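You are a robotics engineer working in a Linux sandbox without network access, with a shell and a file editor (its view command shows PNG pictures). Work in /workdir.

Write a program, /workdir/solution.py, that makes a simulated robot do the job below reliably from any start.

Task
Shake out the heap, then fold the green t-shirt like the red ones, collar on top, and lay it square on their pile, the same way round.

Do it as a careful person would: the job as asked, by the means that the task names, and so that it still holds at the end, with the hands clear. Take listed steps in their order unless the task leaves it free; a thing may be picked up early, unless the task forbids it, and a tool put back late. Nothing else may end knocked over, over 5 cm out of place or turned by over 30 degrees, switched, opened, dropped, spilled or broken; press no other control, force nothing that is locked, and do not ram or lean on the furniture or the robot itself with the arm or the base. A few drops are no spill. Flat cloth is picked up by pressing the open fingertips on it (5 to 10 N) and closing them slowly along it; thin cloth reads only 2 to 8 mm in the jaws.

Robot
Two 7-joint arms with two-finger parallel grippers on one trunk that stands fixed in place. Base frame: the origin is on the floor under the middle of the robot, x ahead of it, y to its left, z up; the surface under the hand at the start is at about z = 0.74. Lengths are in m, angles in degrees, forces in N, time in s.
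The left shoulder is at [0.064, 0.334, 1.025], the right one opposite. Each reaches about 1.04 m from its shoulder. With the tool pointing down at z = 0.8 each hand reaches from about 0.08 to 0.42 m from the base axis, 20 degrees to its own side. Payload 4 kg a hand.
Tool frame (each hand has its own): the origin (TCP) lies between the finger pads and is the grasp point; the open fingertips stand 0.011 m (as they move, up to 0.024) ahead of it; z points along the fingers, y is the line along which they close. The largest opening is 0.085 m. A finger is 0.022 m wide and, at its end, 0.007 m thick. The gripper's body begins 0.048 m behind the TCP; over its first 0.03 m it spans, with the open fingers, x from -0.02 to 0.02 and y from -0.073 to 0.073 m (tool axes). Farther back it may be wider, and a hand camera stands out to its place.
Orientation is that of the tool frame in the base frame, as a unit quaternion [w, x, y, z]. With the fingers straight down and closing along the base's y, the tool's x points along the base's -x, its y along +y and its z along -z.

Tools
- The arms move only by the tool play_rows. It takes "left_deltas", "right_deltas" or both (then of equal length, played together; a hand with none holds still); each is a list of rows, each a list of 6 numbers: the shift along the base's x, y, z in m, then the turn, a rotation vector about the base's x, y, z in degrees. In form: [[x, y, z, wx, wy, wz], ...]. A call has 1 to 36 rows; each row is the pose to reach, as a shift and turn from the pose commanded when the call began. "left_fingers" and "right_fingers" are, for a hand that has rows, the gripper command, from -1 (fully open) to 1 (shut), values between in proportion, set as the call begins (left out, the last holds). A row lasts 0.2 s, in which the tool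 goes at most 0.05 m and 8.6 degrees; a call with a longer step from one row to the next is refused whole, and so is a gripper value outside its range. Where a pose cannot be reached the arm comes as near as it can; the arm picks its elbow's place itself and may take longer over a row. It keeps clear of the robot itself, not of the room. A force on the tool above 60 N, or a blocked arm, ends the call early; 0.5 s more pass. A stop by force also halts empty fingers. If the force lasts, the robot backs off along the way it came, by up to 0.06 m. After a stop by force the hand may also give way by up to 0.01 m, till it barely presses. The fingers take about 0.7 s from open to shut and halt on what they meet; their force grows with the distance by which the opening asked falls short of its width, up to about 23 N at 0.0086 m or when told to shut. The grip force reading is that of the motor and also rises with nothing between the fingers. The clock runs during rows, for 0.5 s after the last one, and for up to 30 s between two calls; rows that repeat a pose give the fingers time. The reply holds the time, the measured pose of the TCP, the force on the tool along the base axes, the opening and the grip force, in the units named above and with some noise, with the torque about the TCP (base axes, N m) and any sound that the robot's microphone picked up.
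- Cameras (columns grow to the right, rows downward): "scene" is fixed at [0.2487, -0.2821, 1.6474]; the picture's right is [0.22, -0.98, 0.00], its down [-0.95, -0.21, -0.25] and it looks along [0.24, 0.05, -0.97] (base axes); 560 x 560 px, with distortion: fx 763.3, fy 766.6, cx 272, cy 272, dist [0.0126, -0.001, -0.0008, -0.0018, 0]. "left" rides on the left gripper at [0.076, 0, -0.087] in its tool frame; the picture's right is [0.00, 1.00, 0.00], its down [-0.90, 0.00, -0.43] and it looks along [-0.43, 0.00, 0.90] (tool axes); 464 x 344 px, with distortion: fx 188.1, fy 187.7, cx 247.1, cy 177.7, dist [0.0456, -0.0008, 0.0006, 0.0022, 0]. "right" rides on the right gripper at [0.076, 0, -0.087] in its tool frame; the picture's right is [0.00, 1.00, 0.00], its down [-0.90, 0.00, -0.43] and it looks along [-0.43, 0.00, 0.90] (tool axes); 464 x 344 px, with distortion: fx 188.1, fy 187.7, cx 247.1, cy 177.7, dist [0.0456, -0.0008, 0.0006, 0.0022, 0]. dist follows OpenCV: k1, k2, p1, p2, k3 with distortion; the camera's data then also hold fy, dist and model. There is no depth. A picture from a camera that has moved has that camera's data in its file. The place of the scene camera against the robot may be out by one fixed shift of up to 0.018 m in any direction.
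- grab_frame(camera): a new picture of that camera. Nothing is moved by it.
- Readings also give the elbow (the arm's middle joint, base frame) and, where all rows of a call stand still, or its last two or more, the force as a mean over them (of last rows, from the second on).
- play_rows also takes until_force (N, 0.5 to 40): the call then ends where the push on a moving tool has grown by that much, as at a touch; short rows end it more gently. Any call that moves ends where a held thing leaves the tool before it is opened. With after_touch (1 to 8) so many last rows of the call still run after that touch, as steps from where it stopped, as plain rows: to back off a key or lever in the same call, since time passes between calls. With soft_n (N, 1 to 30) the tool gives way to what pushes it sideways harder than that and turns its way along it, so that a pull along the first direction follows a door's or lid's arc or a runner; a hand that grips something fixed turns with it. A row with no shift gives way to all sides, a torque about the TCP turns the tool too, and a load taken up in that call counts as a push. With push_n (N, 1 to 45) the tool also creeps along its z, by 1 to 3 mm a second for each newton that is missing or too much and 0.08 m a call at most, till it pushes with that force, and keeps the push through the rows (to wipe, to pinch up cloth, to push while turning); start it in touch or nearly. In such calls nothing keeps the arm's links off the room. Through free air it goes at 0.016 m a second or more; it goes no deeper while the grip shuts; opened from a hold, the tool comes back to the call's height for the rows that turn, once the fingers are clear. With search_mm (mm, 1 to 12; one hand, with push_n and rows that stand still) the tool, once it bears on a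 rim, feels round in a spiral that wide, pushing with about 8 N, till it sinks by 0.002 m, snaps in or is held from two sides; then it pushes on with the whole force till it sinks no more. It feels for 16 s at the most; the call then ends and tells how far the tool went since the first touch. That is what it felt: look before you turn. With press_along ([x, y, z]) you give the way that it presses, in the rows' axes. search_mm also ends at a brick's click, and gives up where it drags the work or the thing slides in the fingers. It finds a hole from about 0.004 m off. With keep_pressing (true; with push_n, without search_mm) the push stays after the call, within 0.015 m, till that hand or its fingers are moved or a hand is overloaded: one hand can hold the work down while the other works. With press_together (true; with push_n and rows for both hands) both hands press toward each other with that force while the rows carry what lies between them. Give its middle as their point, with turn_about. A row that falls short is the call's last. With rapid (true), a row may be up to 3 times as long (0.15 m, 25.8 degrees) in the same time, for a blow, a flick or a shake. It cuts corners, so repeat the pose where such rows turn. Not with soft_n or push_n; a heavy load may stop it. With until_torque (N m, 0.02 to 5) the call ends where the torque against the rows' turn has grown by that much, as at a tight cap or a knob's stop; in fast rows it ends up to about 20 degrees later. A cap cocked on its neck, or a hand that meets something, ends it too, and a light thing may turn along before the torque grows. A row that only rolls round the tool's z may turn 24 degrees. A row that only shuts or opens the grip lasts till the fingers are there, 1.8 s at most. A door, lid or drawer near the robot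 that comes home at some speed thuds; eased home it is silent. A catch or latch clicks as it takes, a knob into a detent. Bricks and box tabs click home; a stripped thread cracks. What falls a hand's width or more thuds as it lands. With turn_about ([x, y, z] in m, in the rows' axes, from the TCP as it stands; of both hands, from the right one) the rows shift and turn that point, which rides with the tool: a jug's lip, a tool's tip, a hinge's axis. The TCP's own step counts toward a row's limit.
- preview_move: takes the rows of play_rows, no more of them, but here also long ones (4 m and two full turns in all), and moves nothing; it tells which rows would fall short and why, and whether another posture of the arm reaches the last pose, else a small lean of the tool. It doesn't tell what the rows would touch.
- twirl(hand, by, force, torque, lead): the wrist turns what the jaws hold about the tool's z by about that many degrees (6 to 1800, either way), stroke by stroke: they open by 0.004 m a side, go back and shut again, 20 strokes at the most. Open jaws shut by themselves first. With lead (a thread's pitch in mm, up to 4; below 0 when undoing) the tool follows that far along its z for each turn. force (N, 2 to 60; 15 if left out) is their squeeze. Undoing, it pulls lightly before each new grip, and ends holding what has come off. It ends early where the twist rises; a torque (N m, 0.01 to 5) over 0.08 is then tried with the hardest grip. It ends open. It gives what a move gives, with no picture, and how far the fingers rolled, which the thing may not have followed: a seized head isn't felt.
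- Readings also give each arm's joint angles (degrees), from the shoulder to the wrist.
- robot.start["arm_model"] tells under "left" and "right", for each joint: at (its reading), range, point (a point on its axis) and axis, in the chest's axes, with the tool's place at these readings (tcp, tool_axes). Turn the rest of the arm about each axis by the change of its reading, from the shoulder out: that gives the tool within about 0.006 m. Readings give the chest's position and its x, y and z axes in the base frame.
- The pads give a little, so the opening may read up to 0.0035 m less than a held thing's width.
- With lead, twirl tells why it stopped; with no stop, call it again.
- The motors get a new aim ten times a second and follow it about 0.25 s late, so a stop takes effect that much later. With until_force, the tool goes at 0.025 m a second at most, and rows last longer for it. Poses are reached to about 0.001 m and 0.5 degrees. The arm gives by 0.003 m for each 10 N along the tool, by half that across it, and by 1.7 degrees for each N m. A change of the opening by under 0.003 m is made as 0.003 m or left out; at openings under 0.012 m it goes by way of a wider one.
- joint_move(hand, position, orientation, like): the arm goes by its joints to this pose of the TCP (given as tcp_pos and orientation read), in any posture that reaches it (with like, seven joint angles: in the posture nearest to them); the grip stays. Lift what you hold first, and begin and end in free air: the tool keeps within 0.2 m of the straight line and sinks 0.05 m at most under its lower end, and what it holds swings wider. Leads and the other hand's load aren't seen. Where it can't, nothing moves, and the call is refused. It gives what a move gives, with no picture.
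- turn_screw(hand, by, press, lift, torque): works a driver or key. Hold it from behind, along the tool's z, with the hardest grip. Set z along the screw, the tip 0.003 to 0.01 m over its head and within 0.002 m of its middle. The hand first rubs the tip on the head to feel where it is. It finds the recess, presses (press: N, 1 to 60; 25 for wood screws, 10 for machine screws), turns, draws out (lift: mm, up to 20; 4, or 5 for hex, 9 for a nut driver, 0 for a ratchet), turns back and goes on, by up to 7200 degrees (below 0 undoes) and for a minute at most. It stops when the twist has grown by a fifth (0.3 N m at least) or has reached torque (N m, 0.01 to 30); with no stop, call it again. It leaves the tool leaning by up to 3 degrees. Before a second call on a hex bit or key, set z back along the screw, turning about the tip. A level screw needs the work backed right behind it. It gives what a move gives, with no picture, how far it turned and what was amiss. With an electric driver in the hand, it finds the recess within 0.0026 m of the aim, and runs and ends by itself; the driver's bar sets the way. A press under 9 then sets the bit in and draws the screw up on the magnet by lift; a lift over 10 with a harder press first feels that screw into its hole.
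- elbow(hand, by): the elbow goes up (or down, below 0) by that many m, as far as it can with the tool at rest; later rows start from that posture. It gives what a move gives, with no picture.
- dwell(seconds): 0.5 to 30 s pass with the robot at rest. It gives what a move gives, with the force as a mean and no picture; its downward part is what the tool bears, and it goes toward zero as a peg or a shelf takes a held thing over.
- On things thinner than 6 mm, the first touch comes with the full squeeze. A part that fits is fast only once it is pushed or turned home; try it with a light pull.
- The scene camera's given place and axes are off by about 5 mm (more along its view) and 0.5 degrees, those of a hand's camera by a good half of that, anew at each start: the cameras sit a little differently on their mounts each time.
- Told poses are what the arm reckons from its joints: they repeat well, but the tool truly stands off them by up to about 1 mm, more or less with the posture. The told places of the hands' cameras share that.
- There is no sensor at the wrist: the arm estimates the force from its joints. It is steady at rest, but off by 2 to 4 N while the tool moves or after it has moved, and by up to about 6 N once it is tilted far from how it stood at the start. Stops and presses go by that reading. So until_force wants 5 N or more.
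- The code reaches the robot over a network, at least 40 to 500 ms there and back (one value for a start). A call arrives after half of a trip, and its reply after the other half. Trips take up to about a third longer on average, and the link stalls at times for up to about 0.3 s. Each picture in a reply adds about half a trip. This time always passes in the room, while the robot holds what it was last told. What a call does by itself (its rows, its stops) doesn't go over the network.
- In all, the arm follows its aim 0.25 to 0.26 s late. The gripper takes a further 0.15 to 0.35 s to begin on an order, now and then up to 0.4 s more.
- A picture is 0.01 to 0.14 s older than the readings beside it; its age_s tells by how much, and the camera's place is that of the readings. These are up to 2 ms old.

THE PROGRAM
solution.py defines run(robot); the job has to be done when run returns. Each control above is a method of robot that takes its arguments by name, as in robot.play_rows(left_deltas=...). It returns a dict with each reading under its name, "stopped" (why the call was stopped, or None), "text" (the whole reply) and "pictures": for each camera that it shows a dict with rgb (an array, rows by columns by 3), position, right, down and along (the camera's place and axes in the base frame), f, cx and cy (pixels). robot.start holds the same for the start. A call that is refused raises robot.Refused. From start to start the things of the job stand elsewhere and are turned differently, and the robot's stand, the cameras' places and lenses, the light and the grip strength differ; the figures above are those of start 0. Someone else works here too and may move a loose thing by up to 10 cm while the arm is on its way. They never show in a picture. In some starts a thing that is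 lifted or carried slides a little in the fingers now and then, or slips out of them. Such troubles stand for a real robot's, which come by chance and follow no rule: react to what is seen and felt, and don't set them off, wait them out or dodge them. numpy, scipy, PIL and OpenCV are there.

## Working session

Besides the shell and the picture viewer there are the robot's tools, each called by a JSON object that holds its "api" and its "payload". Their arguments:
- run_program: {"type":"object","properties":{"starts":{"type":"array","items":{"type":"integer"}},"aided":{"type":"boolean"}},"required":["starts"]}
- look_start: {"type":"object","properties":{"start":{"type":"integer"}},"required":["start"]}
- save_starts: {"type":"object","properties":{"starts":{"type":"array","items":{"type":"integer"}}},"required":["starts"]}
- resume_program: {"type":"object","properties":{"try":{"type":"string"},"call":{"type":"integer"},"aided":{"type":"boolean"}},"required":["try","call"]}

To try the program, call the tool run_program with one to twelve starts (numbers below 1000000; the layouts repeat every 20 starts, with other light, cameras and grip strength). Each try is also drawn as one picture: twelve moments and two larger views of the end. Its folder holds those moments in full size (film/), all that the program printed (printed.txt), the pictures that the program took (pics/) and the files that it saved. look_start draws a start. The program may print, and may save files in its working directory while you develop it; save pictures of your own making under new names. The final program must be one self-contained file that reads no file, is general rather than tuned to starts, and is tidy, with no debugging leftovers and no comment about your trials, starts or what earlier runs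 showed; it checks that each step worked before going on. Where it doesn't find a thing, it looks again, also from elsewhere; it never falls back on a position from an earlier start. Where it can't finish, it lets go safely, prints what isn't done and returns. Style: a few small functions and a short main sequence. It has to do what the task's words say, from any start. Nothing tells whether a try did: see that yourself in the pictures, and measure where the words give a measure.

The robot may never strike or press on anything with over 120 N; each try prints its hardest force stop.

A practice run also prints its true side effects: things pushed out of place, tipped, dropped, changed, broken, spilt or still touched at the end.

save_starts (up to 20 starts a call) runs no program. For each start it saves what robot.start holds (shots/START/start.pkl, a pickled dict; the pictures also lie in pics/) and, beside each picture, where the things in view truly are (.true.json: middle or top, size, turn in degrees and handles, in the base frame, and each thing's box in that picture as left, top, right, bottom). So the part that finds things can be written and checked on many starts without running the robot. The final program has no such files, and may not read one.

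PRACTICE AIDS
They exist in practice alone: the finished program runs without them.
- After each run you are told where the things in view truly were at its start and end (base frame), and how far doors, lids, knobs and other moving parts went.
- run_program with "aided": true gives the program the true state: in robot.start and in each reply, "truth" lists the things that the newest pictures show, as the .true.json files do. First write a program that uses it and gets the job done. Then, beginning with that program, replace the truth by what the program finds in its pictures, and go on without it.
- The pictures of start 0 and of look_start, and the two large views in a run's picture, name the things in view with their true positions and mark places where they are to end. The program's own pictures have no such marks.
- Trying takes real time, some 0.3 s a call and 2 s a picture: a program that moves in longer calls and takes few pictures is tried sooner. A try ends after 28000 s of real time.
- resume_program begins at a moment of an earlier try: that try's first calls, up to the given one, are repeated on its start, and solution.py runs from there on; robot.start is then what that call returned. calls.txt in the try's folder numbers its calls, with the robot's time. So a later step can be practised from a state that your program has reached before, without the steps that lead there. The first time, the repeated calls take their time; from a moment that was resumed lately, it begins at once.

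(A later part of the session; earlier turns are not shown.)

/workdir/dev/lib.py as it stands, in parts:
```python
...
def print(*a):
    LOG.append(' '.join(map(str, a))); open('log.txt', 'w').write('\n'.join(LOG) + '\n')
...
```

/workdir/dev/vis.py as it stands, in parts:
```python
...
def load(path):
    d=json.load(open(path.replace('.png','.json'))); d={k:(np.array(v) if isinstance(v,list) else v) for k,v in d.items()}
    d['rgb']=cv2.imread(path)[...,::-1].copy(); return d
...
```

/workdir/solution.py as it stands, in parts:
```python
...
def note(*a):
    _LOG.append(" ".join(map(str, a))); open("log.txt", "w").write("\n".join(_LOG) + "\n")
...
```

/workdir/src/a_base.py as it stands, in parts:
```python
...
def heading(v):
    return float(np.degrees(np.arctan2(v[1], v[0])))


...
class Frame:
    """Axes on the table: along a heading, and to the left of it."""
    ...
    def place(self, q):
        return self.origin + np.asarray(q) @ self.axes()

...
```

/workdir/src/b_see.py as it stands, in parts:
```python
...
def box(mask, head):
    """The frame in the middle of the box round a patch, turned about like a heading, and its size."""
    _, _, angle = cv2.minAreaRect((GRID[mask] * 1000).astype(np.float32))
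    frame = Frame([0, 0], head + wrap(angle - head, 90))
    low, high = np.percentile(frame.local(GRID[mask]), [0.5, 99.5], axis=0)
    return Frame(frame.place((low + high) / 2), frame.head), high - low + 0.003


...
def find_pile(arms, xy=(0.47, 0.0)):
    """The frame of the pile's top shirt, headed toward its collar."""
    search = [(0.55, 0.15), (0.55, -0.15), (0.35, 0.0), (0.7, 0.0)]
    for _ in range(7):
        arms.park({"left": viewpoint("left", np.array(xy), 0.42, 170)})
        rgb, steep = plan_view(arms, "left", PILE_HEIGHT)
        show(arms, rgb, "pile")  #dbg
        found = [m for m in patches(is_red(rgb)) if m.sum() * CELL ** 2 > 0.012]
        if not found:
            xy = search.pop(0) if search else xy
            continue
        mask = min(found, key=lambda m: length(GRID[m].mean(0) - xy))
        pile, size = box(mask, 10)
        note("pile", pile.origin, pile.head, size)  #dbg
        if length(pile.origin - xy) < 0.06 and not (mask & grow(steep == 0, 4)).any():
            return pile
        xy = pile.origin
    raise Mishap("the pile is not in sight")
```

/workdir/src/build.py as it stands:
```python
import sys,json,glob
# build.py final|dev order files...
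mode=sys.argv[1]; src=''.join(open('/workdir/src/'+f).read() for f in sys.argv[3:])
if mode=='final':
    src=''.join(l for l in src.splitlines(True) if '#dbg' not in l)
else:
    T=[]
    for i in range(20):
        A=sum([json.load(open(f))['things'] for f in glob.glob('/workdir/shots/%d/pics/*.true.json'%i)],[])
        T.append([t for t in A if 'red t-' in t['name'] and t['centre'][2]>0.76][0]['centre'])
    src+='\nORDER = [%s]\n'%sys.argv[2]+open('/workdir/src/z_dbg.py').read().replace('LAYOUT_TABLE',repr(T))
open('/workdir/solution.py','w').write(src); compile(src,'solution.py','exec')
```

```bash
cd /workdir/dev; cat fake2.py; cat kin.py | head -60; cd /workdir/src; python build.py dev 3 a_base.py b_see.py c_act.py d_fold.py; mkdir -p /tmp/dry; cd /tmp/dry; python /workdir/dev/t4.py heap,hem,down,side86,ear,hem,flat
```

```text
"""Kinematic stand-in with scripted plan views: catches coding and reach errors only."""
import pickle,sys,json,numpy as np,os,cv2,inspect
sys.path.insert(0,'/workdir/dev'); os.makedirs('/tmp/dry',exist_ok=True); os.chdir('/tmp/dry')
import kin
from scipy.spatial.transform import Rotation as Rot
class Fake:
    class Refused(Exception): pass
    def __init__(s,n=0):
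        s.start=pickle.load(open(f'/workdir/shots/{n}/start.pkl','rb')); s.s=dict(s.start); s.q={h:np.array(s.s[h+'_joint angles']) for h in ('left','right')}; s.truth=None; s.rel=0
    def play_rows(s,**kw):
        s.s=dict(s.s); s.s['stopped']=None
        for h in ('left','right'):
            rows=kw.get(h+'_deltas')
            if rows is None: continue
            rows=np.array(rows,float); assert 1<=len(rows)<=36; n=len(rows)
            d=np.diff(np.vstack([np.zeros(6),rows]),axis=0); k=3 if kw.get('rapid') else 1
            assert np.linalg.norm(d[:,:3],axis=1).max()<=0.05*k,np.linalg.norm(d[:,:3],axis=1).max()
            Rs=Rot.from_rotvec(np.vstack([np.zeros(3),rows[:,3:]]),degrees=True); assert np.degrees((Rs[1:]*Rs[:-1].inv()).magnitude()).max()<=8.6*k
            w,x,y,z=s.s[h+'_orientation']; R0=Rot.from_quat([x,y,z,w]); p0=np.array(s.s[h+'_tcp_pos']); worst=0
            for i,r in enumerate(rows):
                s.q[h][2]*=0.9; s.q[h],e=kin.ik(h,p0+r[:3],Rs[i+1]*R0,s.q[h],25); worst=max(worst,e)
            if worst>0.002: print('IK',h,'%.3f end %.3f'%(worst,e),(p0+rows[-1,:3]).round(2),s.q[h].round(0),[f.function for f in inspect.stack()[2:6]])
            q=(Rs[-1]*R0).as_quat(); s.s[h+'_orientation']=[q[3],*q[:3]]; s.s[h+'_tcp_pos']=list(p0+rows[-1,:3]); s.s[h+'_joint angles']=s.q[h].round(0).tolist()
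            if h+'_fingers' in kw: s.s[h+'_finger_gap']=max(0.004,(1-kw[h+'_fingers'])*0.0425)
            if kw.get('push_n'): s.s[h+'_force']=[0,0,7.]
        A,B=(kin.fk(h,s.q[h],True) for h in ('left','right'))
        seg=lambda F:np.vstack([np.linspace(a,b,12) for a,b in ((F[2][1],F[2][3]),(F[2][3],F[2][5]),(F[2][5],F[0]))])
        D=np.linalg.norm(seg(A)[:,None]-seg(B),axis=2)
        if D[:30].min()<0.13 or D[:,:30].min()<0.13: print('near arms %.2f'%D.min(),A[0].round(2),B[0].round(2),[f.function for f in inspect.stack()[2:6]])
        s.s['time']+=0.55+0.2*n; return s.s
    def joint_move(s,hand,position,orientation,like):
        w,x,y,z=orientation; s.q[hand],e=kin.ik(hand,np.array(position),Rot.from_quat([x,y,z,w]),like); s.s=dict(s.s); s.s[hand+'_joint angles']=s.q[hand].round(0).tolist(); return s.s
    def grab_frame(s,camera):
        r=dict(s.s); P=dict(s.start['pictures'])
        if camera!='scene':
            w,x,y,z=s.s[camera+'_orientation']; R=Rot.from_quat([x,y,z,w]); p=dict(P[camera])
            p.update(position=np.array(s.s[camera+'_tcp_pos'])+R.apply([.076,0,-.087]),right=R.apply([0,1,0]),down=R.apply([-.902,0,-.431]),along=R.apply([-.431,0,.902])); P[camera]=p
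        r['pictures']=P; r['truth']=s.truth; return r
def start(script,n=0):
    """script(g,caller,count)-> list of (polygon,rgb)"""
    g={}; exec(open('/workdir/solution.py').read(),g); f=Fake(n); real=g['plan_view']; count={}
    def fake_view(arms,hand,height):
        _,steep=real(arms,hand,height); st=[x.function for x in inspect.stack()[1:5]]; who=st[0]
        im=np.full(steep.shape+(3,),(210,170,110),np.uint8)
        for poly,col in script(g,f,st): cv2.fillPoly(im,[np.array([[(0.4-p[1])/.002,(1.1-p[0])/.002] for p in poly]).round().astype(np.int32)],col)
        return im*(steep>0)[...,None],steep
    g['plan_view']=fake_view
    return g,f
import numpy as np, pickle
from scipy.spatial.transform import Rotation as Rot
from scipy.optimize import least_squares
from lib import ori
S=pickle.load(open('/workdir/shots/0/start.pkl','rb')); M=S['arm_model']; CH=np.array([0,0,1.025])
def fk(h,q,full=False):
    m=M[h]; R=np.eye(3); t=np.zeros(3); pts=[]; axs=[]
    for a,p,d in zip(np.array(m['axis']),np.array(m['point']),np.radians(np.array(q)-m['at'])):
        a=a/np.linalg.norm(a); pts.append(R@p+t+CH); axs.append(R@a)
        K=np.array([[0,-a[2],a[1]],[a[2],0,-a[0]],[-a[1],a[0],0]]); Q=np.eye(3)+np.sin(d)*K+(1-np.cos(d))*K@K
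        t=t+R@(p-Q@p); R=R@Q
    P=R@m['tcp']+t+CH; O=R@np.array(m['tool_axes']).T
    return (P,O,np.array(pts),np.array(axs)) if full else (P,O)
def ik(h,p,R,q0,iters=60):
    q=np.array(q0,float); lo,hi=np.array(M[h]['range']).T; Rm=R.as_matrix()
    for i in range(iters):
        P,O,pts,axs=fk(h,q,True)
        e=np.r_[p-P,0.3*Rot.from_matrix(Rm@O.T).as_rotvec()]
        if np.linalg.norm(e)<3e-4: break
        J=np.vstack([np.cross(axs,P-pts).T,0.3*axs.T])
        act=np.ones(7,bool)
        for k in range(3):
            Ja=J*act; dq=np.degrees(Ja.T@np.linalg.solve(Ja@Ja.T+1e-4*np.eye(6),e))
            bad=((q>=hi-1e-6)&(dq>0))|((q<=lo+1e-6)&(dq<0))
            if not bad.any(): break
            act&=~bad
        dq*=min(1,10/max(abs(dq).max(),1e-9)); q=np.clip(q+dq,lo,hi)
    return q,np.linalg.norm(e)
def follow(h,way,q0,verbose=True):
    q=np.array(q0,float); P,O=fk(h,q); cur=(P,Rot.from_matrix(O))
    for p,R in way:
        p=np.array(p,float); rv=(R*cur[1].inv()).as_rotvec(); n=max(1,int(max(np.linalg.norm(p-cur[0])/0.04,np.linalg.norm(rv)/0.14))+1); worst=0
        for k in range(1,n+1):
            q,e=ik(h,cur[0]+(p-cur[0])*k/n,Rot.from_rotvec(rv*k/n)*cur[1],q,15); worst=max(worst,e)
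        cur=(p,R)
        if verbose: print(h,p,'err %.3f worst %.3f'%(e,worst),q.round(0),'elbow',fk(h,q,True)[2][3].round(2))
    return q
if __name__=='__main__':
    print(fk('left',[36.2, 22.7, -6.7, 39.8, 2.8, 117.4, 138.9]))
    for h in M:
        P,O,pts,axs=fk(h,M[h]['at'],True); print(np.linalg.norm(pts[3]-pts[1]),np.linalg.norm(pts[5]-pts[3]),np.linalg.norm(pts[5]-P))
    follow('right',[([.45,-.38,.76],ori(0)),([.45,-.38,1.0],ori(90)),([.45,-.38,1.1],ori(180)),([.5,-.35,1.45],ori(180,70,0)),([.55,-.35,1.55],ori(180,90,0))],S['right_joint angles'])
    follow('right',[([.45,-.38,.76],ori(0)),([.45,-.38,1.1],ori(0)),([.55,-.35,1.45],ori(0,70,0)),([.6,-.35,1.55],ori(0,90,0))],S['right_joint angles'])
    follow('left',[([.45,0,1.1],ori(90)),([.45,0,1.1],ori(90,60,-90)),([.45,0.1,1.15],ori(90,110,-90)),([.45,-.35,.85],ori(90,80,-75))],S['left_joint angles'])
    follow('left',[([.45,0,1.1],ori(0)),([.4,0.1,1.1],ori(-40,65,-40)),([.4,0.1,1.1],ori(-60,65,-60))],S['left_joint angles'])
  shake_wide [[0.47, -0.43]]
  spread [[0.36, -0.33], [0.34, -0.6]]
  shake_wide [[0.33, -0.3], [0.65, -0.25]]
near arms 0.06 [ 0.32 -0.3   0.86] [ 0.65 -0.25  0.86] ['move', 'pinch', 'shake_wide', 'w']
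near arms 0.10 [ 0.32 -0.3   0.77] [ 0.65 -0.25  0.77] ['lower', 'pinch', 'shake_wide', 'w']
near arms 0.10 [ 0.32 -0.3   0.77] [ 0.65 -0.25  0.77] ['fingers', 'pinch', 'shake_wide', 'w']
near arms 0.10 [ 0.32 -0.3   0.77] [ 0.65 -0.25  0.77] ['fingers', 'pinch', 'shake_wide', 'w']
  spread [[0.36, -0.28], [0.63, -0.3]]
  shake_wide [[0.61, -0.25], [0.66, -0.52]]
  spread [[0.36, -0.33], [0.34, -0.6]]
dry ok 136.65000000000003
```

```bash
cd /workdir/runs; ls | tail -14; d=$(ls -d 025_start* | head -1); ls $d | head -30; head -c 1200 $d/calls.txt; grep -h -A1 "^pressed" 02[345]_start*/log.txt | grep "^pressed" | python3 -c "
import sys,re,numpy as np
for l in sys.stdin:
    m=re.findall(r'[lr] \[([^\]]*)\] gap ([0-9.]+)',l)
    L,R=[np.array(eval('['+x[0]+']')) for x in m]
    if L[2]<.03 and R[2]<.03:
        h=(np.degrees(np.arctan2(*(R-L)[1::-1]))+90+180)%360-180
        if h>60: print(round(h),L,R)
"
```

```text
024_start51
024_start53
025_start60
025_start62
025_start64
025_start65
025_start66
025_start69
025_start70
025_start71
025_start72
025_start75
025_start76
025_start78
calls.txt
film
film.png
log.txt
pics
printed.txt
raw01_survey.png
raw02_survey.png
raw03_strip.png
raw04_survey.png
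raw05_survey.png
raw06_survey.png
raw07_survey.png
raw08_survey.png
raw09_survey.png
raw10_strip.png
raw11_survey.png
raw12_survey.png
raw13_survey.png
raw14_survey.png
raw15_survey.png
raw16_survey.png
raw17_strip.png
raw18_survey.png
solution.py
v01_survey.png
v02_survey.png
v03_strip.png
v04_survey.png
v05_survey.png
1 3.2 s play_rows
2 5.8 s joint_move
3 7.5 s joint_move
4 7.6 s grab_frame
5 9.4 s play_rows
6 13.6 s play_rows
7 15.5 s play_rows
8 17.3 s play_rows
9 19.6 s play_rows
10 24.8 s play_rows
11 26.2 s play_rows
12 27.3 s play_rows
13 28.6 s play_rows
14 28.8 s grab_frame
15 30.7 s play_rows
16 34.9 s play_rows
17 36.7 s play_rows
18 38.5 s play_rows
19 41.0 s play_rows
20 42.6 s play_rows
21 45.2 s play_rows
22 48.1 s play_rows
23 53.6 s play_rows
24 56.2 s play_rows
25 56.5 s grab_frame
26 58.2 s play_rows
27 59.0 s play_rows
28 63.8 s play_rows
29 65.6 s play_rows
30 67.5 s play_rows
31 71.3 s play_rows
32 74.4 s play_rows
33 79.0 s play_rows
34 80.4 s play_rows
35 82.3 s play_rows
36 84.5 s play_rows
37 84.7 s grab_frame
38 87.7 s play_rows
39 92.8 s play_rows
40 94.6 s play_rows
41 96.5 s play_rows
42 99.5 s play_rows
43 103.3 s play_rows
44 106.3 s play_rows
45 110.9 s play_rows
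46 112.3 s play_rows
47 113.4 s play_rows
48 115.7 s play_rows
49 115.9 s grab_frame
50 118.2 s play_rows
51 122.4 s play_rows
52 124.3 s play_rows
53 129.9 s play_rows
54 133.2 s play_rows
55 136.0 s play_rows
56 141.1 s play_rows
57 142.5 s play_rows
58 143.7 s play_rows
59 146.6 s play_rows
60 146.7 s88 [ 3.80e-01 -2.62e-01  1.00e-03  1.77e+02  0.00e+00 -0.00e+00] [  0.65   -0.272   0.    177.      0.     -0.   ]
93 [ 3.51e-01 -5.32e-01  1.10e-02  1.28e+02  3.20e+01 -4.10e+01] [ 6.21e-01 -5.18e-01  4.00e-03  1.83e+02 -0.00e+00 -0.00e+00]
87 [ 3.69e-01 -5.32e-01  1.00e-02  1.29e+02  3.40e+01 -4.10e+01] [ 6.29e-01 -5.44e-01  3.00e-03  1.78e+02  0.00e+00 -0.00e+00]
94 [ 3.56e-01 -3.64e-01  5.00e-03  1.53e+02  1.70e+01 -9.00e+00] [ 6.25e-01 -3.45e-01  5.00e-03  1.84e+02  0.00e+00 -0.00e+00]
88 [ 4.09e-01 -2.78e-01  2.00e-03  1.60e+02  6.00e+00 -3.00e+00] [ 6.40e-01 -2.85e-01  4.00e-03  1.78e+02 -0.00e+00 -0.00e+00]
87 [ 4.15e-01 -2.60e-01  3.00e-03  1.61e+02  4.00e+00 -2.00e+00] [ 6.54e-01 -2.73e-01  2.00e-03  1.77e+02  0.00e+00 -0.00e+00]
```

```bash
cd /workdir; python3 -c "
import json,glob
for i in range(20):
    A=sum([json.load(open(f))['things'] for f in glob.glob('shots/%d/pics/*.true.json'%i)],[])
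    t=[t for t in A if 'red t-' in t['name'] and t['centre'][2]>0.76][0]
    print(i,t['centre'],t['yaw'],t.get('neck'))
"
```

```text
0 [0.497, -0.013, 0.771] -83.0 None
1 [0.429, 0.011, 0.771] -70.0 None
2 [0.489, 0.053, 0.771] -90.0 None
3 [0.46, 0.074, 0.771] -97.0 None
4 [0.58, -0.047, 0.771] -62.0 None
5 [0.485, 0.101, 0.771] -75.0 None
6 [0.493, 0.029, 0.771] -65.0 None
7 [0.408, 0.059, 0.771] -96.0 None
8 [0.435, 0.06, 0.771] -100.0 None
9 [0.377, -0.014, 0.771] -65.0 None
10 [0.465, -0.105, 0.771] -99.0 None
11 [0.419, -0.084, 0.771] -69.0 None
12 [0.522, 0.028, 0.771] -89.0 None
13 [0.406, 0.107, 0.771] -79.0 None
14 [0.447, -0.019, 0.771] -99.0 None
15 [0.388, -0.062, 0.771] -98.0 None
16 [0.513, -0.075, 0.771] -71.0 None
17 [0.419, -0.031, 0.771] -97.0 None
18 [0.43, -0.078, 0.771] -60.0 None
19 [0.438, -0.008, 0.771] -85.0 None
```

```bash
cd /workdir/src; mkdir -p old026; cp a_base.py b_see.py c_act.py d_fold.py z_dbg.py old026/; for v in -0.09 -0.06; do sed -i -E "s/^LEFT_SIDE = .*/LEFT_SIDE = [(0.398, -0.135), (0.07, $v)]/" c_act.py; python build.py dev 3 a_base.py b_see.py c_act.py d_fold.py; (cd /tmp/dry; echo $v; python /workdir/dev/t4.py heap,hem,down,side86,ear,hem,flat); done
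```

```text
-0.09
  shake_wide [[0.47, -0.43]]
  spread [[0.36, -0.33], [0.34, -0.6]]
  shake_wide [[0.33, -0.3], [0.66, -0.29]]
near arms 0.07 [ 0.32 -0.3   0.86] [ 0.66 -0.29  0.86] ['move', 'pinch', 'shake_wide', 'w']
near arms 0.10 [ 0.32 -0.3   0.77] [ 0.66 -0.29  0.77] ['lower', 'pinch', 'shake_wide', 'w']
near arms 0.10 [ 0.32 -0.3   0.77] [ 0.66 -0.29  0.77] ['fingers', 'pinch', 'shake_wide', 'w']
near arms 0.10 [ 0.32 -0.3   0.77] [ 0.66 -0.29  0.77] ['fingers', 'pinch', 'shake_wide', 'w']
  spread [[0.36, -0.28], [0.63, -0.3]]
  shake_wide [[0.61, -0.25], [0.66, -0.52]]
  spread [[0.36, -0.33], [0.34, -0.6]]
dry ok 136.45000000000002
-0.06
  shake_wide [[0.47, -0.43]]
  spread [[0.36, -0.33], [0.34, -0.6]]
  shake_wide [[0.33, -0.3], [0.66, -0.32]]
near arms 0.08 [ 0.32 -0.3   0.86] [ 0.66 -0.32  0.86] ['move', 'pinch', 'shake_wide', 'w']
near arms 0.11 [ 0.32 -0.3   0.77] [ 0.66 -0.32  0.77] ['lower', 'pinch', 'shake_wide', 'w']
near arms 0.11 [ 0.32 -0.3   0.77] [ 0.66 -0.32  0.77] ['fingers', 'pinch', 'shake_wide', 'w']
near arms 0.10 [ 0.32 -0.3   0.77] [ 0.66 -0.32  0.77] ['fingers', 'pinch', 'shake_wide', 'w']
  spread [[0.36, -0.28], [0.63, -0.3]]
  shake_wide [[0.61, -0.25], [0.66, -0.52]]
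  spread [[0.36, -0.33], [0.34, -0.6]]
dry ok 136.45000000000002
```

```bash
cd /workdir/src; sed -i -E "s/^LEFT_SIDE = .*/LEFT_SIDE = [(0.39, -0.135), (0.07, -0.11)]/" c_act.py
python - <<'E'
import re
s=open('b_see.py').read()
s=s.replace('''    """The frame in the middle of the box round a patch, turned about like a heading, and its size."""''','''    """The frame in the middle of the box round a patch, turned about like a heading."""''')
s=s.replace('''    return Frame(frame.place((low + high) / 2), frame.head), high - low + 0.003
''','''    return Frame(frame.place((low + high) / 2), frame.head)
''')
s=s.replace('''        pile, size = box(mask, 10)
        note("pile", pile.origin, pile.head, size)  #dbg''','''        pile = box(mask, 10)
        note("pile", pile.origin, pile.head)  #dbg''')
open('b_see.py','w').write(s)
E
python build.py final 0 a_base.py b_see.py c_act.py d_fold.py; cd /workdir; wc solution.py; python -m pyflakes solution.py 2>&1 | head; awk 'length>120' solution.py; cd /tmp/dry; python /workdir/dev/t3.py 4; python - <<'E'
import ast,re
src=open('/workdir/solution.py').read(); t=ast.parse(src)
names=[n.name for n in ast.walk(t) if isinstance(n,(ast.FunctionDef,ast.ClassDef))]+[x.id for n in t.body if isinstance(n,ast.Assign) for tt in n.targets for x in ast.walk(tt) if isinstance(x,ast.Name)]
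for n in names:
    c=len(re.findall(r'\b'+n+r'\b',src))
    if c<2: print('unused',n)
print(len([n for n in ast.walk(t) if isinstance(n,ast.FunctionDef)]))
E
grep -n "pile" /workdir/dev/ev.py | head; cat /workdir/dev/ev.py
```

```text
  755  4299 32690 solution.py
python3.13: No module named pyflakes
dry ok 122.80000000000004
78
2:# ev.py run : the last truth of each start in the frame of the pile as it stood at the start, and a sheet of end views
import sys,re,ast,json,numpy as np,glob,cv2
# ev.py run : the last truth of each start in the frame of the pile as it stood at the start, and a sheet of end views
ims=[]
for d in sorted(glob.glob('runs/%s_start*'%sys.argv[1]),key=lambda d:int(d.split('start')[1])):
    n=int(d.split('start')[1]); T=sum([json.load(open(f))['things'] for f in glob.glob('shots/%d/pics/*.true.json'%(n%20))],[])
    R=[t for t in T if 'red t-' in t['name'] and t['centre'][2]>0.76][0]
    L=open(d+'/log.txt').read().splitlines()
    c=np.array(R['centre']); h=np.radians(R['yaw']+90); A=np.array([[np.cos(h),np.sin(h),0],[-np.sin(h),np.cos(h),0],[0,0,1]])
    loc=lambda p:(1000*(np.array(p)-[c[0],c[1],0.782])@A.T).round().astype(int)
    gaps=[ '%.1f'%(1000*float(g)) for l in [l for l in L if l.startswith('up')][-2:] for g in re.findall(r'gap (\S+)',l)]
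    print(n,'gaps',*gaps,'res',*[l[7:].replace('.','') for l in L if l.startswith('result')][-3:],'fits',sum(l.startswith('fit') for l in L),[l[:60] for l in L if 'MISHAP' in l or l.startswith('  lower')])
    tr=[l for l in L if l.startswith('   truth')]
    if tr:
        own,neck,op,top,cor=ast.literal_eval('['+re.sub(r'(\]|\d) (?=[\[\d])',r'\1,',tr[-1][9:])+']'); C=loc(cor)[:,:2]; C=sorted(C.tolist(),key=lambda q:(q[0]>0,q[1]))
        print('    hem',*loc(own[:2])[:,:2].tolist(),'neck',loc(neck).tolist(),'top %d'%(1000*(top-.782)),'cor',*C)
    E=sorted(glob.glob(d+'/raw*_end.png'))
    if E:
        im=cv2.imread(E[-1]); s=0.001; u,v=np.meshgrid(np.arange(280),np.arange(300)); P=c[:2]+np.dstack([(150-v)*s,(140-u)*s])@A[:2,:2]
        m=cv2.remap(im,((0.4-P[...,1])/0.002).astype(np.float32),((1.1-P[...,0])/0.002).astype(np.float32),cv2.INTER_CUBIC)
        cv2.rectangle(m,(140-94,150-114),(140+94,150+114),(255,255,255),1); cv2.putText(m,str(n),(3,14),0,0.5,(255,0,0),1); ims.append(m)
while len(ims)%4: ims.append(np.zeros_like(ims[0]))
cv2.imwrite('/tmp/a.png',np.vstack([np.hstack(ims[i:i+4]) for i in range(0,len(ims),4)]))
```

{"api": "run_program", "payload": {"starts": [92,93,94,95,96,97,98,99,80,84,85,89], "aided": false}}

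```text
start 92: the program ran to its end; ended at 324 s after 119 calls; force stops 0; side effects: none; picture: runs/026_start92/film.png
truly, at the start (base frame, m): green t-shirt middle [0.541, -0.353, 0.77], its own corners (two of the hem, then the upper outer ends) [[0.612, -0.345, 0.742], [0.557, -0.351, 0.741], [0.505, -0.251, 0.741], [0.601, -0.428, 0.741]], the middle of its top edge [0.455, -0.326, 0.744], 20% lying open; folded red t-shirt middle [0.522, 0.028, 0.771], turned -89.0 degrees; folded red t-shirt middle [0.532, 0.032, 0.75], turned -92.0 degrees
truly, at the end (base frame, m): green t-shirt middle [0.509, 0.024, 0.794], its own corners (two of the hem, then the upper outer ends) [[0.603, 0.058, 0.783], [0.62, 0.009, 0.791], [0.51, 0.04, 0.782], [0.531, 0.013, 0.787]], the middle of its top edge [0.615, 0.002, 0.802], 29% lying open; folded red t-shirt middle [0.522, 0.028, 0.771], turned -89.0 degrees; folded red t-shirt middle [0.532, 0.032, 0.75], turned -92.0 degrees
truly, parts that move: red mailer right inner wall turns from 90 (shut) to 0 (open) degrees: 0 at the start, 0 to 0 on the way, 0 at the end; red mailer right wall top turns from 90 (shut) to 0 (open) degrees: 0 at the start, 0 to 0 on the way, 0 at the end; red mailer right outer wall turns from 90 (shut) to 0 (open) degrees: -0 at the start, -0 to -0 on the way, -0 at the end; red mailer right back ear turns from 90 (shut) to 0 (open) degrees: 0 at the start, 0 to 0 on the way, 0 at the end; red mailer right front ear turns from 90 (shut) to 0 (open) degrees: -0 at the start, -0 to -0 on the way, -0 at the end; red mailer right lid wing turns from 90 (shut) to 0 (open) degrees: 0 at the start, 0 to 0 on the way, 0 at the end

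start 93: the program ran to its end; ended at 208 s after 74 calls; force stops 0; side effects: none; picture: runs/026_start93/film.png
truly, at the start (base frame, m): green t-shirt middle [0.509, -0.327, 0.77], its own corners (two of the hem, then the upper outer ends) [[0.438, -0.335, 0.742], [0.493, -0.329, 0.741], [0.545, -0.429, 0.741], [0.449, -0.252, 0.741]], the middle of its top edge [0.595, -0.354, 0.744], 20% lying open; folded red t-shirt middle [0.406, 0.107, 0.771], turned -79.0 degrees; folded red t-shirt middle [0.416, 0.119, 0.75], turned -82.0 degrees; address label middle [0.408, 0.31, 0.815], turned -90.0 degrees
truly, at the end (base frame, m): green t-shirt middle [0.394, 0.103, 0.795], its own corners (two of the hem, then the upper outer ends) [[0.469, 0.159, 0.783], [0.498, 0.094, 0.783], [0.417, 0.13, 0.782], [0.414, 0.096, 0.79]], the middle of its top edge [0.507, 0.113, 0.787], 28% lying open; folded red t-shirt middle [0.406, 0.107, 0.771], turned -79.0 degrees; address label middle [0.408, 0.31, 0.815], turned -90.0 degrees; folded red t-shirt middle [0.416, 0.119, 0.75], turned -82.0 degrees
truly, parts that move: red mailer right inner wall turns from 90 (shut) to 0 (open) degrees: 0 at the start, 0 to 0 on the way, 0 at the end; red mailer right wall top turns from 90 (shut) to 0 (open) degrees: 0 at the start, 0 to 0 on the way, 0 at the end; red mailer right outer wall turns from 90 (shut) to 0 (open) degrees: -0 at the start, -0 to -0 on the way, -0 at the end; red mailer right back ear turns from 90 (shut) to 0 (open) degrees: 0 at the start, 0 to 0 on the way, 0 at the end; red mailer right lid wing turns from 90 (shut) to 0 (open) degrees: 0 at the start, 0 to 0 on the way, 0 at the end; red mailer right front ear turns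 from 90 (shut) to 0 (open) degrees: -0 at the start, -0 to -0 on the way, -0 at the end; red mailer front wall turns from 90 (shut) to 0 (open) degrees: 0 at the start, 0 to 0 on the way, 0 at the end; red mailer back wall turns from 90 (shut) to 0 (open) degrees: -0 at the start, -0 to -0 on the way, -0 at the end

start 94: the program ran to its end; ended at 204 s after 76 calls; force stops 0; side effects: none; picture: runs/026_start94/film.png
truly, at the start (base frame, m): green t-shirt middle [0.509, -0.377, 0.77], its own corners (two of the hem, then the upper outer ends) [[0.438, -0.385, 0.742], [0.493, -0.379, 0.741], [0.545, -0.479, 0.741], [0.449, -0.302, 0.741]], the middle of its top edge [0.595, -0.404, 0.744], 20% lying open; folded red t-shirt middle [0.447, -0.019, 0.771], turned -99.0 degrees; folded red t-shirt middle [0.457, -0.022, 0.75], turned -102.0 degrees; address label middle [0.408, 0.26, 0.815], turned -90.0 degrees
truly, at the end (base frame, m): green t-shirt middle [0.439, -0.01, 0.796], its own corners (two of the hem, then the upper outer ends) [[0.525, 0.0, 0.786], [0.53, -0.041, 0.783], [0.451, -0.01, 0.786], [0.459, -0.023, 0.799]], the middle of its top edge [0.548, -0.045, 0.787], 29% lying open; folded red t-shirt middle [0.447, -0.019, 0.771], turned -99.0 degrees; folded red t-shirt middle [0.457, -0.022, 0.75], turned -102.0 degrees; address label middle [0.408, 0.26, 0.815], turned -90.0 degrees
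truly, parts that move: red mailer right inner wall turns from 90 (shut) to 0 (open) degrees: 0 at the start, 0 to 0 on the way, 0 at the end; red mailer right back ear turns from 90 (shut) to 0 (open) degrees: 0 at the start, 0 to 0 on the way, 0 at the end; red mailer right lid wing turns from 90 (shut) to 0 (open) degrees: 0 at the start, 0 to 0 on the way, 0 at the end; red mailer right wall top turns from 90 (shut) to 0 (open) degrees: 0 at the start, 0 to 0 on the way, 0 at the end; red mailer right outer wall turns from 90 (shut) to 0 (open) degrees: -0 at the start, -0 to -0 on the way, -0 at the end; red mailer right front ear turns from 90 (shut) to 0 (open) degrees: -0 at the start, -0 to -0 on the way, -0 at the end

start 95: the program ran to its end; ended at 211 s after 76 calls; force stops 0; side effects: none; picture: runs/026_start95/film.png
truly, at the start (base frame, m): green t-shirt middle [0.491, -0.403, 0.77], its own corners (two of the hem, then the upper outer ends) [[0.562, -0.395, 0.742], [0.507, -0.401, 0.741], [0.455, -0.301, 0.741], [0.551, -0.478, 0.741]], the middle of its top edge [0.405, -0.376, 0.744], 20% lying open; folded red t-shirt middle [0.388, -0.062, 0.771], turned -98.0 degrees; folded red t-shirt middle [0.398, -0.065, 0.75], turned -101.0 degrees; address label middle [0.408, 0.26, 0.815], turned -90.0 degrees; label feeder middle [0.451, 0.26, 0.777], turned -90.0 degrees
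truly, at the end (base frame, m): green t-shirt middle [0.383, -0.056, 0.796], its own corners (two of the hem, then the upper outer ends) [[0.478, -0.022, 0.783], [0.464, -0.084, 0.783], [0.415, -0.071, 0.787], [0.388, -0.063, 0.795]], the middle of its top edge [0.497, -0.084, 0.789], 29% lying open; folded red t-shirt middle [0.388, -0.062, 0.771], turned -98.0 degrees; folded red t-shirt middle [0.398, -0.065, 0.75], turned -101.0 degrees
truly, parts that move: red mailer right inner wall turns from 90 (shut) to 0 (open) degrees: 0 at the start, 0 to 0 on the way, 0 at the end; red mailer right wall top turns from 90 (shut) to 0 (open) degrees: 0 at the start, 0 to 0 on the way, 0 at the end; red mailer right outer wall turns from 90 (shut) to 0 (open) degrees: -0 at the start, -0 to -0 on the way, -0 at the end; red mailer right back ear turns from 90 (shut) to 0 (open) degrees: 0 at the start, 0 to 0 on the way, 0 at the end; red mailer right lid wing turns from 90 (shut) to 0 (open) degrees: 0 at the start, 0 to 0 on the way, 0 at the end; red mailer right front ear turns from 90 (shut) to 0 (open) degrees: -0 at the start, -0 to -0 on the way, -0 at the end

start 96: the program ran to its end; ended at 457 s after 168 calls; force stops 0; side effects: none; picture: runs/026_start96/film.png
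truly, at the start (base frame, m): green t-shirt middle [0.542, -0.452, 0.77], its own corners (two of the hem, then the upper outer ends) [[0.612, -0.444, 0.742], [0.557, -0.451, 0.741], [0.505, -0.351, 0.741], [0.601, -0.528, 0.741]], the middle of its top edge [0.455, -0.426, 0.744], 20% lying open; folded red t-shirt middle [0.513, -0.075, 0.771], turned -71.0 degrees; folded red t-shirt middle [0.521, -0.065, 0.75], turned -74.0 degrees; address label middle [0.458, 0.21, 0.815], turned -90.0 degrees; label feeder middle [0.501, 0.21, 0.777], turned -90.0 degrees
truly, at the end (base frame, m): green t-shirt middle [0.499, -0.075, 0.795], its own corners (two of the hem, then the upper outer ends) [[0.591, -0.022, 0.783], [0.477, -0.134, 0.783], [0.541, -0.087, 0.787], [0.509, -0.057, 0.784]], the middle of its top edge [0.611, -0.048, 0.788], 30% lying open; folded red t-shirt middle [0.512, -0.074, 0.771], turned -71.0 degrees; address label middle [0.458, 0.21, 0.815], turned -90.0 degrees; folded red t-shirt middle [0.521, -0.065, 0.75], turned -74.0 degrees
truly, parts that move: red mailer right inner wall turns from 90 (shut) to 0 (open) degrees: 0 at the start, 0 to 0 on the way, 0 at the end; red mailer right wall top turns from 90 (shut) to 0 (open) degrees: 0 at the start, 0 to 0 on the way, 0 at the end; red mailer right outer wall turns from 90 (shut) to 0 (open) degrees: -0 at the start, -0 to -0 on the way, -0 at the end; red mailer right back ear turns from 90 (shut) to 0 (open) degrees: 0 at the start, 0 to 0 on the way, 0 at the end; red mailer right front ear turns from 90 (shut) to 0 (open) degrees: -0 at the start, -0 to -0 on the way, -0 at the end; red mailer right lid wing turns from 90 (shut) to 0 (open) degrees: 0 at the start, 0 to 0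 on the way, 0 at the end; red mailer back wall turns from 90 (shut) to 0 (open) degrees: -0 at the start, -0 to -0 on the way, -0 at the end

start 97: the program ran to its end; ended at 186 s after 72 calls; force stops 0; side effects: none; picture: runs/026_start97/film.png
truly, at the start (base frame, m): green t-shirt middle [0.492, -0.352, 0.77], its own corners (two of the hem, then the upper outer ends) [[0.562, -0.344, 0.742], [0.507, -0.351, 0.741], [0.455, -0.251, 0.741], [0.551, -0.428, 0.741]], the middle of its top edge [0.405, -0.326, 0.744], 20% lying open; folded red t-shirt middle [0.419, -0.03, 0.771], turned -97.0 degrees; folded red t-shirt middle [0.429, -0.034, 0.75], turned -99.0 degrees; address label middle [0.408, 0.31, 0.815], turned -90.0 degrees; label feeder middle [0.451, 0.31, 0.777], turned -90.0 degrees
truly, at the end (base frame, m): green t-shirt middle [0.413, -0.026, 0.793], its own corners (two of the hem, then the upper outer ends) [[0.509, -0.006, 0.783], [0.52, -0.069, 0.783], [0.442, -0.008, 0.782], [0.429, -0.046, 0.79]], the middle of its top edge [0.52, -0.047, 0.789], 29% lying open; folded red t-shirt middle [0.419, -0.03, 0.771], turned -96.0 degrees; folded red t-shirt middle [0.429, -0.034, 0.75], turned -99.0 degrees
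truly, parts that move: red mailer right inner wall turns from 90 (shut) to 0 (open) degrees: 0 at the start, 0 to 0 on the way, 0 at the end; red mailer right lid wing turns from 90 (shut) to 0 (open) degrees: 0 at the start, 0 to 0 on the way, 0 at the end; red mailer right wall top turns from 90 (shut) to 0 (open) degrees: 0 at the start, 0 to 0 on the way, 0 at the end; red mailer right outer wall turns from 90 (shut) to 0 (open) degrees: -0 at the start, -0 to -0 on the way, -0 at the end; red mailer right front ear turns from 90 (shut) to 0 (open) degrees: -0 at the start, -0 to -0 on the way, -0 at the end; red mailer right back ear turns from 90 (shut) to 0 (open) degrees: 0 at the start, 0 to 0 on the way, 0 at the end

start 98: the program ran to its end; ended at 185 s after 74 calls; force stops 0; side effects: none; picture: runs/026_start98/film.png
truly, at the start (base frame, m): green t-shirt middle [0.509, -0.377, 0.77], its own corners (two of the hem, then the upper outer ends) [[0.438, -0.385, 0.742], [0.493, -0.379, 0.741], [0.545, -0.479, 0.741], [0.449, -0.302, 0.741]], the middle of its top edge [0.595, -0.404, 0.744], 20% lying open; folded red t-shirt middle [0.43, -0.078, 0.771], turned -60.0 degrees; folded red t-shirt middle [0.436, -0.073, 0.75], turned -62.0 degrees; address label middle [0.408, 0.26, 0.815], turned -90.0 degrees
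truly, at the end (base frame, m): green t-shirt middle [0.419, -0.081, 0.793], its own corners (two of the hem, then the upper outer ends) [[0.48, -0.017, 0.783], [0.542, -0.072, 0.783], [0.419, -0.038, 0.782], [0.429, -0.097, 0.791]], the middle of its top edge [0.518, -0.031, 0.789], 29% lying open; folded red t-shirt middle [0.43, -0.077, 0.771], turned -60.0 degrees; folded red t-shirt middle [0.436, -0.073, 0.75], turned -62.0 degrees
truly, parts that move: red mailer right inner wall turns from 90 (shut) to 0 (open) degrees: 0 at the start, 0 to 0 on the way, 0 at the end; red mailer right wall top turns from 90 (shut) to 0 (open) degrees: 0 at the start, 0 to 0 on the way, 0 at the end; red mailer right outer wall turns from 90 (shut) to 0 (open) degrees: -0 at the start, -0 to -0 on the way, -0 at the end; red mailer right back ear turns from 90 (shut) to 0 (open) degrees: 0 at the start, 0 to 0 on the way, 0 at the end; red mailer right lid wing turns from 90 (shut) to 0 (open) degrees: 0 at the start, 0 to 0 on the way, 0 at the end

start 99: the program ran to its end; ended at 348 s after 128 calls; force stops 0; side effects: none; picture: runs/026_start99/film.png
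truly, at the start (base frame, m): green t-shirt middle [0.491, -0.403, 0.77], its own corners (two of the hem, then the upper outer ends) [[0.562, -0.395, 0.742], [0.507, -0.401, 0.741], [0.455, -0.301, 0.741], [0.551, -0.478, 0.741]], the middle of its top edge [0.405, -0.376, 0.744], 20% lying open; folded red t-shirt middle [0.438, -0.008, 0.771], turned -85.0 degrees; folded red t-shirt middle [0.45, -0.001, 0.75], turned -87.0 degrees; address label middle [0.408, 0.26, 0.815], turned -90.0 degrees; label feeder middle [0.451, 0.26, 0.777], turned -90.0 degrees
truly, at the end (base frame, m): green t-shirt middle [0.415, -0.005, 0.796], its own corners (two of the hem, then the upper outer ends) [[0.504, 0.013, 0.787], [0.475, 0.024, 0.783], [0.433, 0.007, 0.782], [0.406, -0.032, 0.791]], the middle of its top edge [0.522, 0.002, 0.796], 28% lying open; folded red t-shirt middle [0.439, -0.008, 0.771], turned -84.0 degrees; folded red t-shirt middle [0.45, -0.001, 0.75], turned -87.0 degrees; address label middle [0.408, 0.26, 0.815], turned -90.0 degrees
truly, parts that move: red mailer right inner wall turns from 90 (shut) to 0 (open) degrees: 0 at the start, 0 to 0 on the way, 0 at the end; red mailer right wall top turns from 90 (shut) to 0 (open) degrees: 0 at the start, 0 to 0 on the way, 0 at the end; red mailer right outer wall turns from 90 (shut) to 0 (open) degrees: -0 at the start, -0 to -0 on the way, -0 at the end; red mailer right back ear turns from 90 (shut) to 0 (open) degrees: 0 at the start, 0 to 0 on the way, 0 at the end; red mailer right lid wing turns from 90 (shut) to 0 (open) degrees: 0 at the start, 0 to 0 on the way, 0 at the end; red mailer right front ear turns from 90 (shut) to 0 (open) degrees: -0 at the start, -0 to -0 on the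 way, -0 at the end

start 80: the program ran to its end; ended at 283 s after 108 calls; force stops 0; side effects: none; picture: runs/026_start80/film.png
truly, at the start (base frame, m): green t-shirt middle [0.491, -0.403, 0.77], its own corners (two of the hem, then the upper outer ends) [[0.562, -0.395, 0.742], [0.507, -0.401, 0.741], [0.455, -0.301, 0.741], [0.551, -0.478, 0.741]], the middle of its top edge [0.405, -0.376, 0.744], 20% lying open; folded red t-shirt middle [0.497, -0.013, 0.771], turned -83.0 degrees; folded red t-shirt middle [0.509, -0.004, 0.75], turned -86.0 degrees; address label middle [0.408, 0.26, 0.815], turned -90.0 degrees; label feeder middle [0.451, 0.26, 0.777], turned -90.0 degrees
truly, at the end (base frame, m): green t-shirt middle [0.486, -0.013, 0.793], its own corners (two of the hem, then the upper outer ends) [[0.592, 0.06, 0.783], [0.605, -0.033, 0.784], [0.506, 0.014, 0.782], [0.489, -0.031, 0.792]], the middle of its top edge [0.586, -0.003, 0.788], 29% lying open; folded red t-shirt middle [0.497, -0.015, 0.771], turned -83.0 degrees; folded red t-shirt middle [0.509, -0.006, 0.75], turned -86.0 degrees; address label middle [0.408, 0.26, 0.815], turned -90.0 degrees
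truly, parts that move: red mailer right inner wall turns from 90 (shut) to 0 (open) degrees: 0 at the start, 0 to 0 on the way, 0 at the end; red mailer right wall top turns from 90 (shut) to 0 (open) degrees: 0 at the start, 0 to 0 on the way, 0 at the end; red mailer right outer wall turns from 90 (shut) to 0 (open) degrees: -0 at the start, -0 to -0 on the way, -0 at the end; red mailer right back ear turns from 90 (shut) to 0 (open) degrees: 0 at the start, 0 to 0 on the way, 0 at the end; red mailer right lid wing turns from 90 (shut) to 0 (open) degrees: 0 at the start, 0 to 0 on the way, 0 at the end; red mailer right front ear turns from 90 (shut) to 0 (open) degrees: -0 at the start, -0 to -0 on the way, -0 at the end

start 84: the program ran to its end; ended at 982 s after 340 calls; force stops 0; side effects: none; picture: runs/026_start84/film.png
truly, at the start (base frame, m): green t-shirt middle [0.609, -0.427, 0.77], its own corners (two of the hem, then the upper outer ends) [[0.539, -0.435, 0.742], [0.594, -0.429, 0.741], [0.645, -0.529, 0.741], [0.549, -0.352, 0.741]], the middle of its top edge [0.695, -0.454, 0.744], 20% lying open; folded red t-shirt middle [0.58, -0.047, 0.771], turned -62.0 degrees; folded red t-shirt middle [0.586, -0.043, 0.75], turned -64.0 degrees; address label middle [0.508, 0.21, 0.815], turned -90.0 degrees; label feeder middle [0.551, 0.21, 0.777], turned -90.0 degrees
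truly, at the end (base frame, m): green t-shirt middle [0.554, -0.06, 0.8], its own corners (two of the hem, then the upper outer ends) [[0.549, -0.019, 0.792], [0.593, -0.033, 0.783], [0.555, -0.054, 0.782], [0.554, -0.041, 0.808]], the middle of its top edge [0.659, -0.007, 0.797], 25% lying open; address label middle [0.508, 0.21, 0.815], turned -90.0 degrees; folded red t-shirt middle [0.579, -0.047, 0.771], turned -62.0 degrees; folded red t-shirt middle [0.586, -0.043, 0.75], turned -64.0 degrees
truly, parts that move: red mailer right inner wall turns from 90 (shut) to 0 (open) degrees: 0 at the start, 0 to 0 on the way, 0 at the end; red mailer right wall top turns from 90 (shut) to 0 (open) degrees: 0 at the start, 0 to 0 on the way, 0 at the end; red mailer right outer wall turns from 90 (shut) to 0 (open) degrees: -0 at the start, -0 to -0 on the way, -0 at the end; red mailer right front ear turns from 90 (shut) to 0 (open) degrees: -0 at the start, -0 to -0 on the way, -0 at the end; red mailer right back ear turns from 90 (shut) to 0 (open) degrees: 0 at the start, 0 to 0 on the way, 0 at the end; red mailer right lid wing turns from 90 (shut) to 0 (open) degrees: 0 at the start, 0 to 0 on the way, 0 at the end
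This attempt failed: the shirt would not lie flat

start 85: the program ran to its end; ended at 217 s after 89 calls; force stops 0; side effects: none; picture: runs/026_start85/film.png
truly, at the start (base frame, m): green t-shirt middle [0.559, -0.277, 0.77], its own corners (two of the hem, then the upper outer ends) [[0.488, -0.285, 0.742], [0.543, -0.279, 0.741], [0.595, -0.379, 0.741], [0.499, -0.202, 0.741]], the middle of its top edge [0.645, -0.304, 0.744], 20% lying open; folded red t-shirt middle [0.485, 0.101, 0.771], turned -75.0 degrees; folded red t-shirt middle [0.495, 0.113, 0.75], turned -78.0 degrees; shirt basket middle [0.846, 0.075, 0.782], turned -80.0 degrees
truly, at the end (base frame, m): green t-shirt middle [0.477, 0.103, 0.795], its own corners (two of the hem, then the upper outer ends) [[0.554, 0.15, 0.783], [0.573, 0.112, 0.783], [0.487, 0.117, 0.788], [0.495, 0.088, 0.791]], the middle of its top edge [0.587, 0.129, 0.783], 29% lying open; folded red t-shirt middle [0.486, 0.098, 0.771], turned -75.0 degrees; folded red t-shirt middle [0.496, 0.11, 0.75], turned -78.0 degrees; address label middle [0.458, 0.36, 0.815], turned -90.0 degrees
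truly, parts that move: red mailer right inner wall turns from 90 (shut) to 0 (open) degrees: 0 at the start, 0 to 0 on the way, 0 at the end; red mailer right wall top turns from 90 (shut) to 0 (open) degrees: 0 at the start, 0 to 0 on the way, 0 at the end; red mailer right outer wall turns from 90 (shut) to 0 (open) degrees: -0 at the start, -0 to -0 on the way, -0 at the end; red mailer right front ear turns from 90 (shut) to 0 (open) degrees: -0 at the start, -0 to -0 on the way, -0 at the end; red mailer right back ear turns from 90 (shut) to 0 (open) degrees: 0 at the start, 0 to 0 on the way, 0 at the end; red mailer right lid wing turns from 90 (shut) to 0 (open) degrees: 0 at the start, 0 to 0 on the way, 0 at the end

start 89: the program ran to its end; ended at 171 s after 76 calls; force stops 0; side effects: none; picture: runs/026_start89/film.png
truly, at the start (base frame, m): green t-shirt middle [0.509, -0.377, 0.77], its own corners (two of the hem, then the upper outer ends) [[0.438, -0.385, 0.742], [0.493, -0.379, 0.741], [0.545, -0.479, 0.741], [0.449, -0.302, 0.741]], the middle of its top edge [0.595, -0.404, 0.744], 20% lying open; folded red t-shirt middle [0.377, -0.014, 0.771], turned -66.0 degrees; folded red t-shirt middle [0.385, -0.008, 0.75], turned -68.0 degrees; shirt basket middle [0.801, -0.035, 0.782], turned -76.0 degrees; address label middle [0.408, 0.26, 0.815], turned -90.0 degrees; label feeder middle [0.451, 0.26, 0.777], turned -90.0 degrees
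truly, at the end (base frame, m): green t-shirt middle [0.371, -0.012, 0.793], its own corners (two of the hem, then the upper outer ends) [[0.443, 0.055, 0.783], [0.461, 0.008, 0.783], [0.389, 0.003, 0.782], [0.392, -0.013, 0.793]], the middle of its top edge [0.48, 0.02, 0.787], 29% lying open; folded red t-shirt middle [0.377, -0.014, 0.771], turned -65.0 degrees; folded red t-shirt middle [0.385, -0.008, 0.75], turned -68.0 degrees
truly, parts that move: red mailer right inner wall turns from 90 (shut) to 0 (open) degrees: 0 at the start, 0 to 0 on the way, 0 at the end; red mailer right lid wing turns from 90 (shut) to 0 (open) degrees: 0 at the start, 0 to 0 on the way, 0 at the end; red mailer right wall top turns from 90 (shut) to 0 (open) degrees: 0 at the start, 0 to 0 on the way, 0 at the end; red mailer right front ear turns from 90 (shut) to 0 (open) degrees: -0 at the start, -0 to -0 on the way, -0 at the end; red mailer right outer wall turns from 90 (shut) to 0 (open) degrees: -0 at the start, -0 to -0 on the way, -0 at the end; red mailer right back ear turns from 90 (shut) to 0 (open) degrees: 0 at the start, 0 to 0 on the way, 0 at the end
```

```bash
cd /workdir; ls runs/026_start84/pics | head -50 | paste -sd' '; cat runs/026_start84/pics/$(ls runs/026_start84/pics | grep json | sed -n 5p); for d in runs/026_start*; do echo $d; cat $d/printed.txt; done
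```

```text
000_left.json 000_left.png 000_right.json 000_right.png 000_scene.json 000_scene.png 004_right.json 004_right.png 018_left.json 018_left.png 033_right.json 033_right.png 049_right.json 049_right.png 064_right.json 064_right.png 077_left.json 077_left.png 093_right.json 093_right.png 108_right.json 108_right.png 122_right.json 122_right.png 136_right.json 136_right.png 138_right.json 138_right.png 151_right.json 151_right.png 165_right.json 165_right.png 178_right.json 178_right.png 192_left.json 192_left.png 206_left.json 206_left.png 220_left.json 220_left.png 233_right.json 233_right.png 246_right.json 246_right.png 257_left.json 257_left.png 271_left.json 271_left.png 286_left.json 286_left.png
{"position": [0.4108, -0.3086, 1.204], "right": [-0.8792, -0.4765, 0.0013], "down": [-0.476, 0.8785, 0.0408], "along": [-0.0206, 0.0352, -0.9992], "f": 188.1, "cx": 247.1, "cy": 177.7, "fy": 187.7, "dist": [0.0456, -0.0008, 0.0006, 0.0022, 0], "model": "radial", "age_s": 0.043}runs/026_start80
runs/026_start84
This attempt failed: the shirt would not lie flat
runs/026_start85
runs/026_start89
runs/026_start92
runs/026_start93
runs/026_start94
runs/026_start95
runs/026_start96
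runs/026_start97
runs/026_start98
runs/026_start99
```

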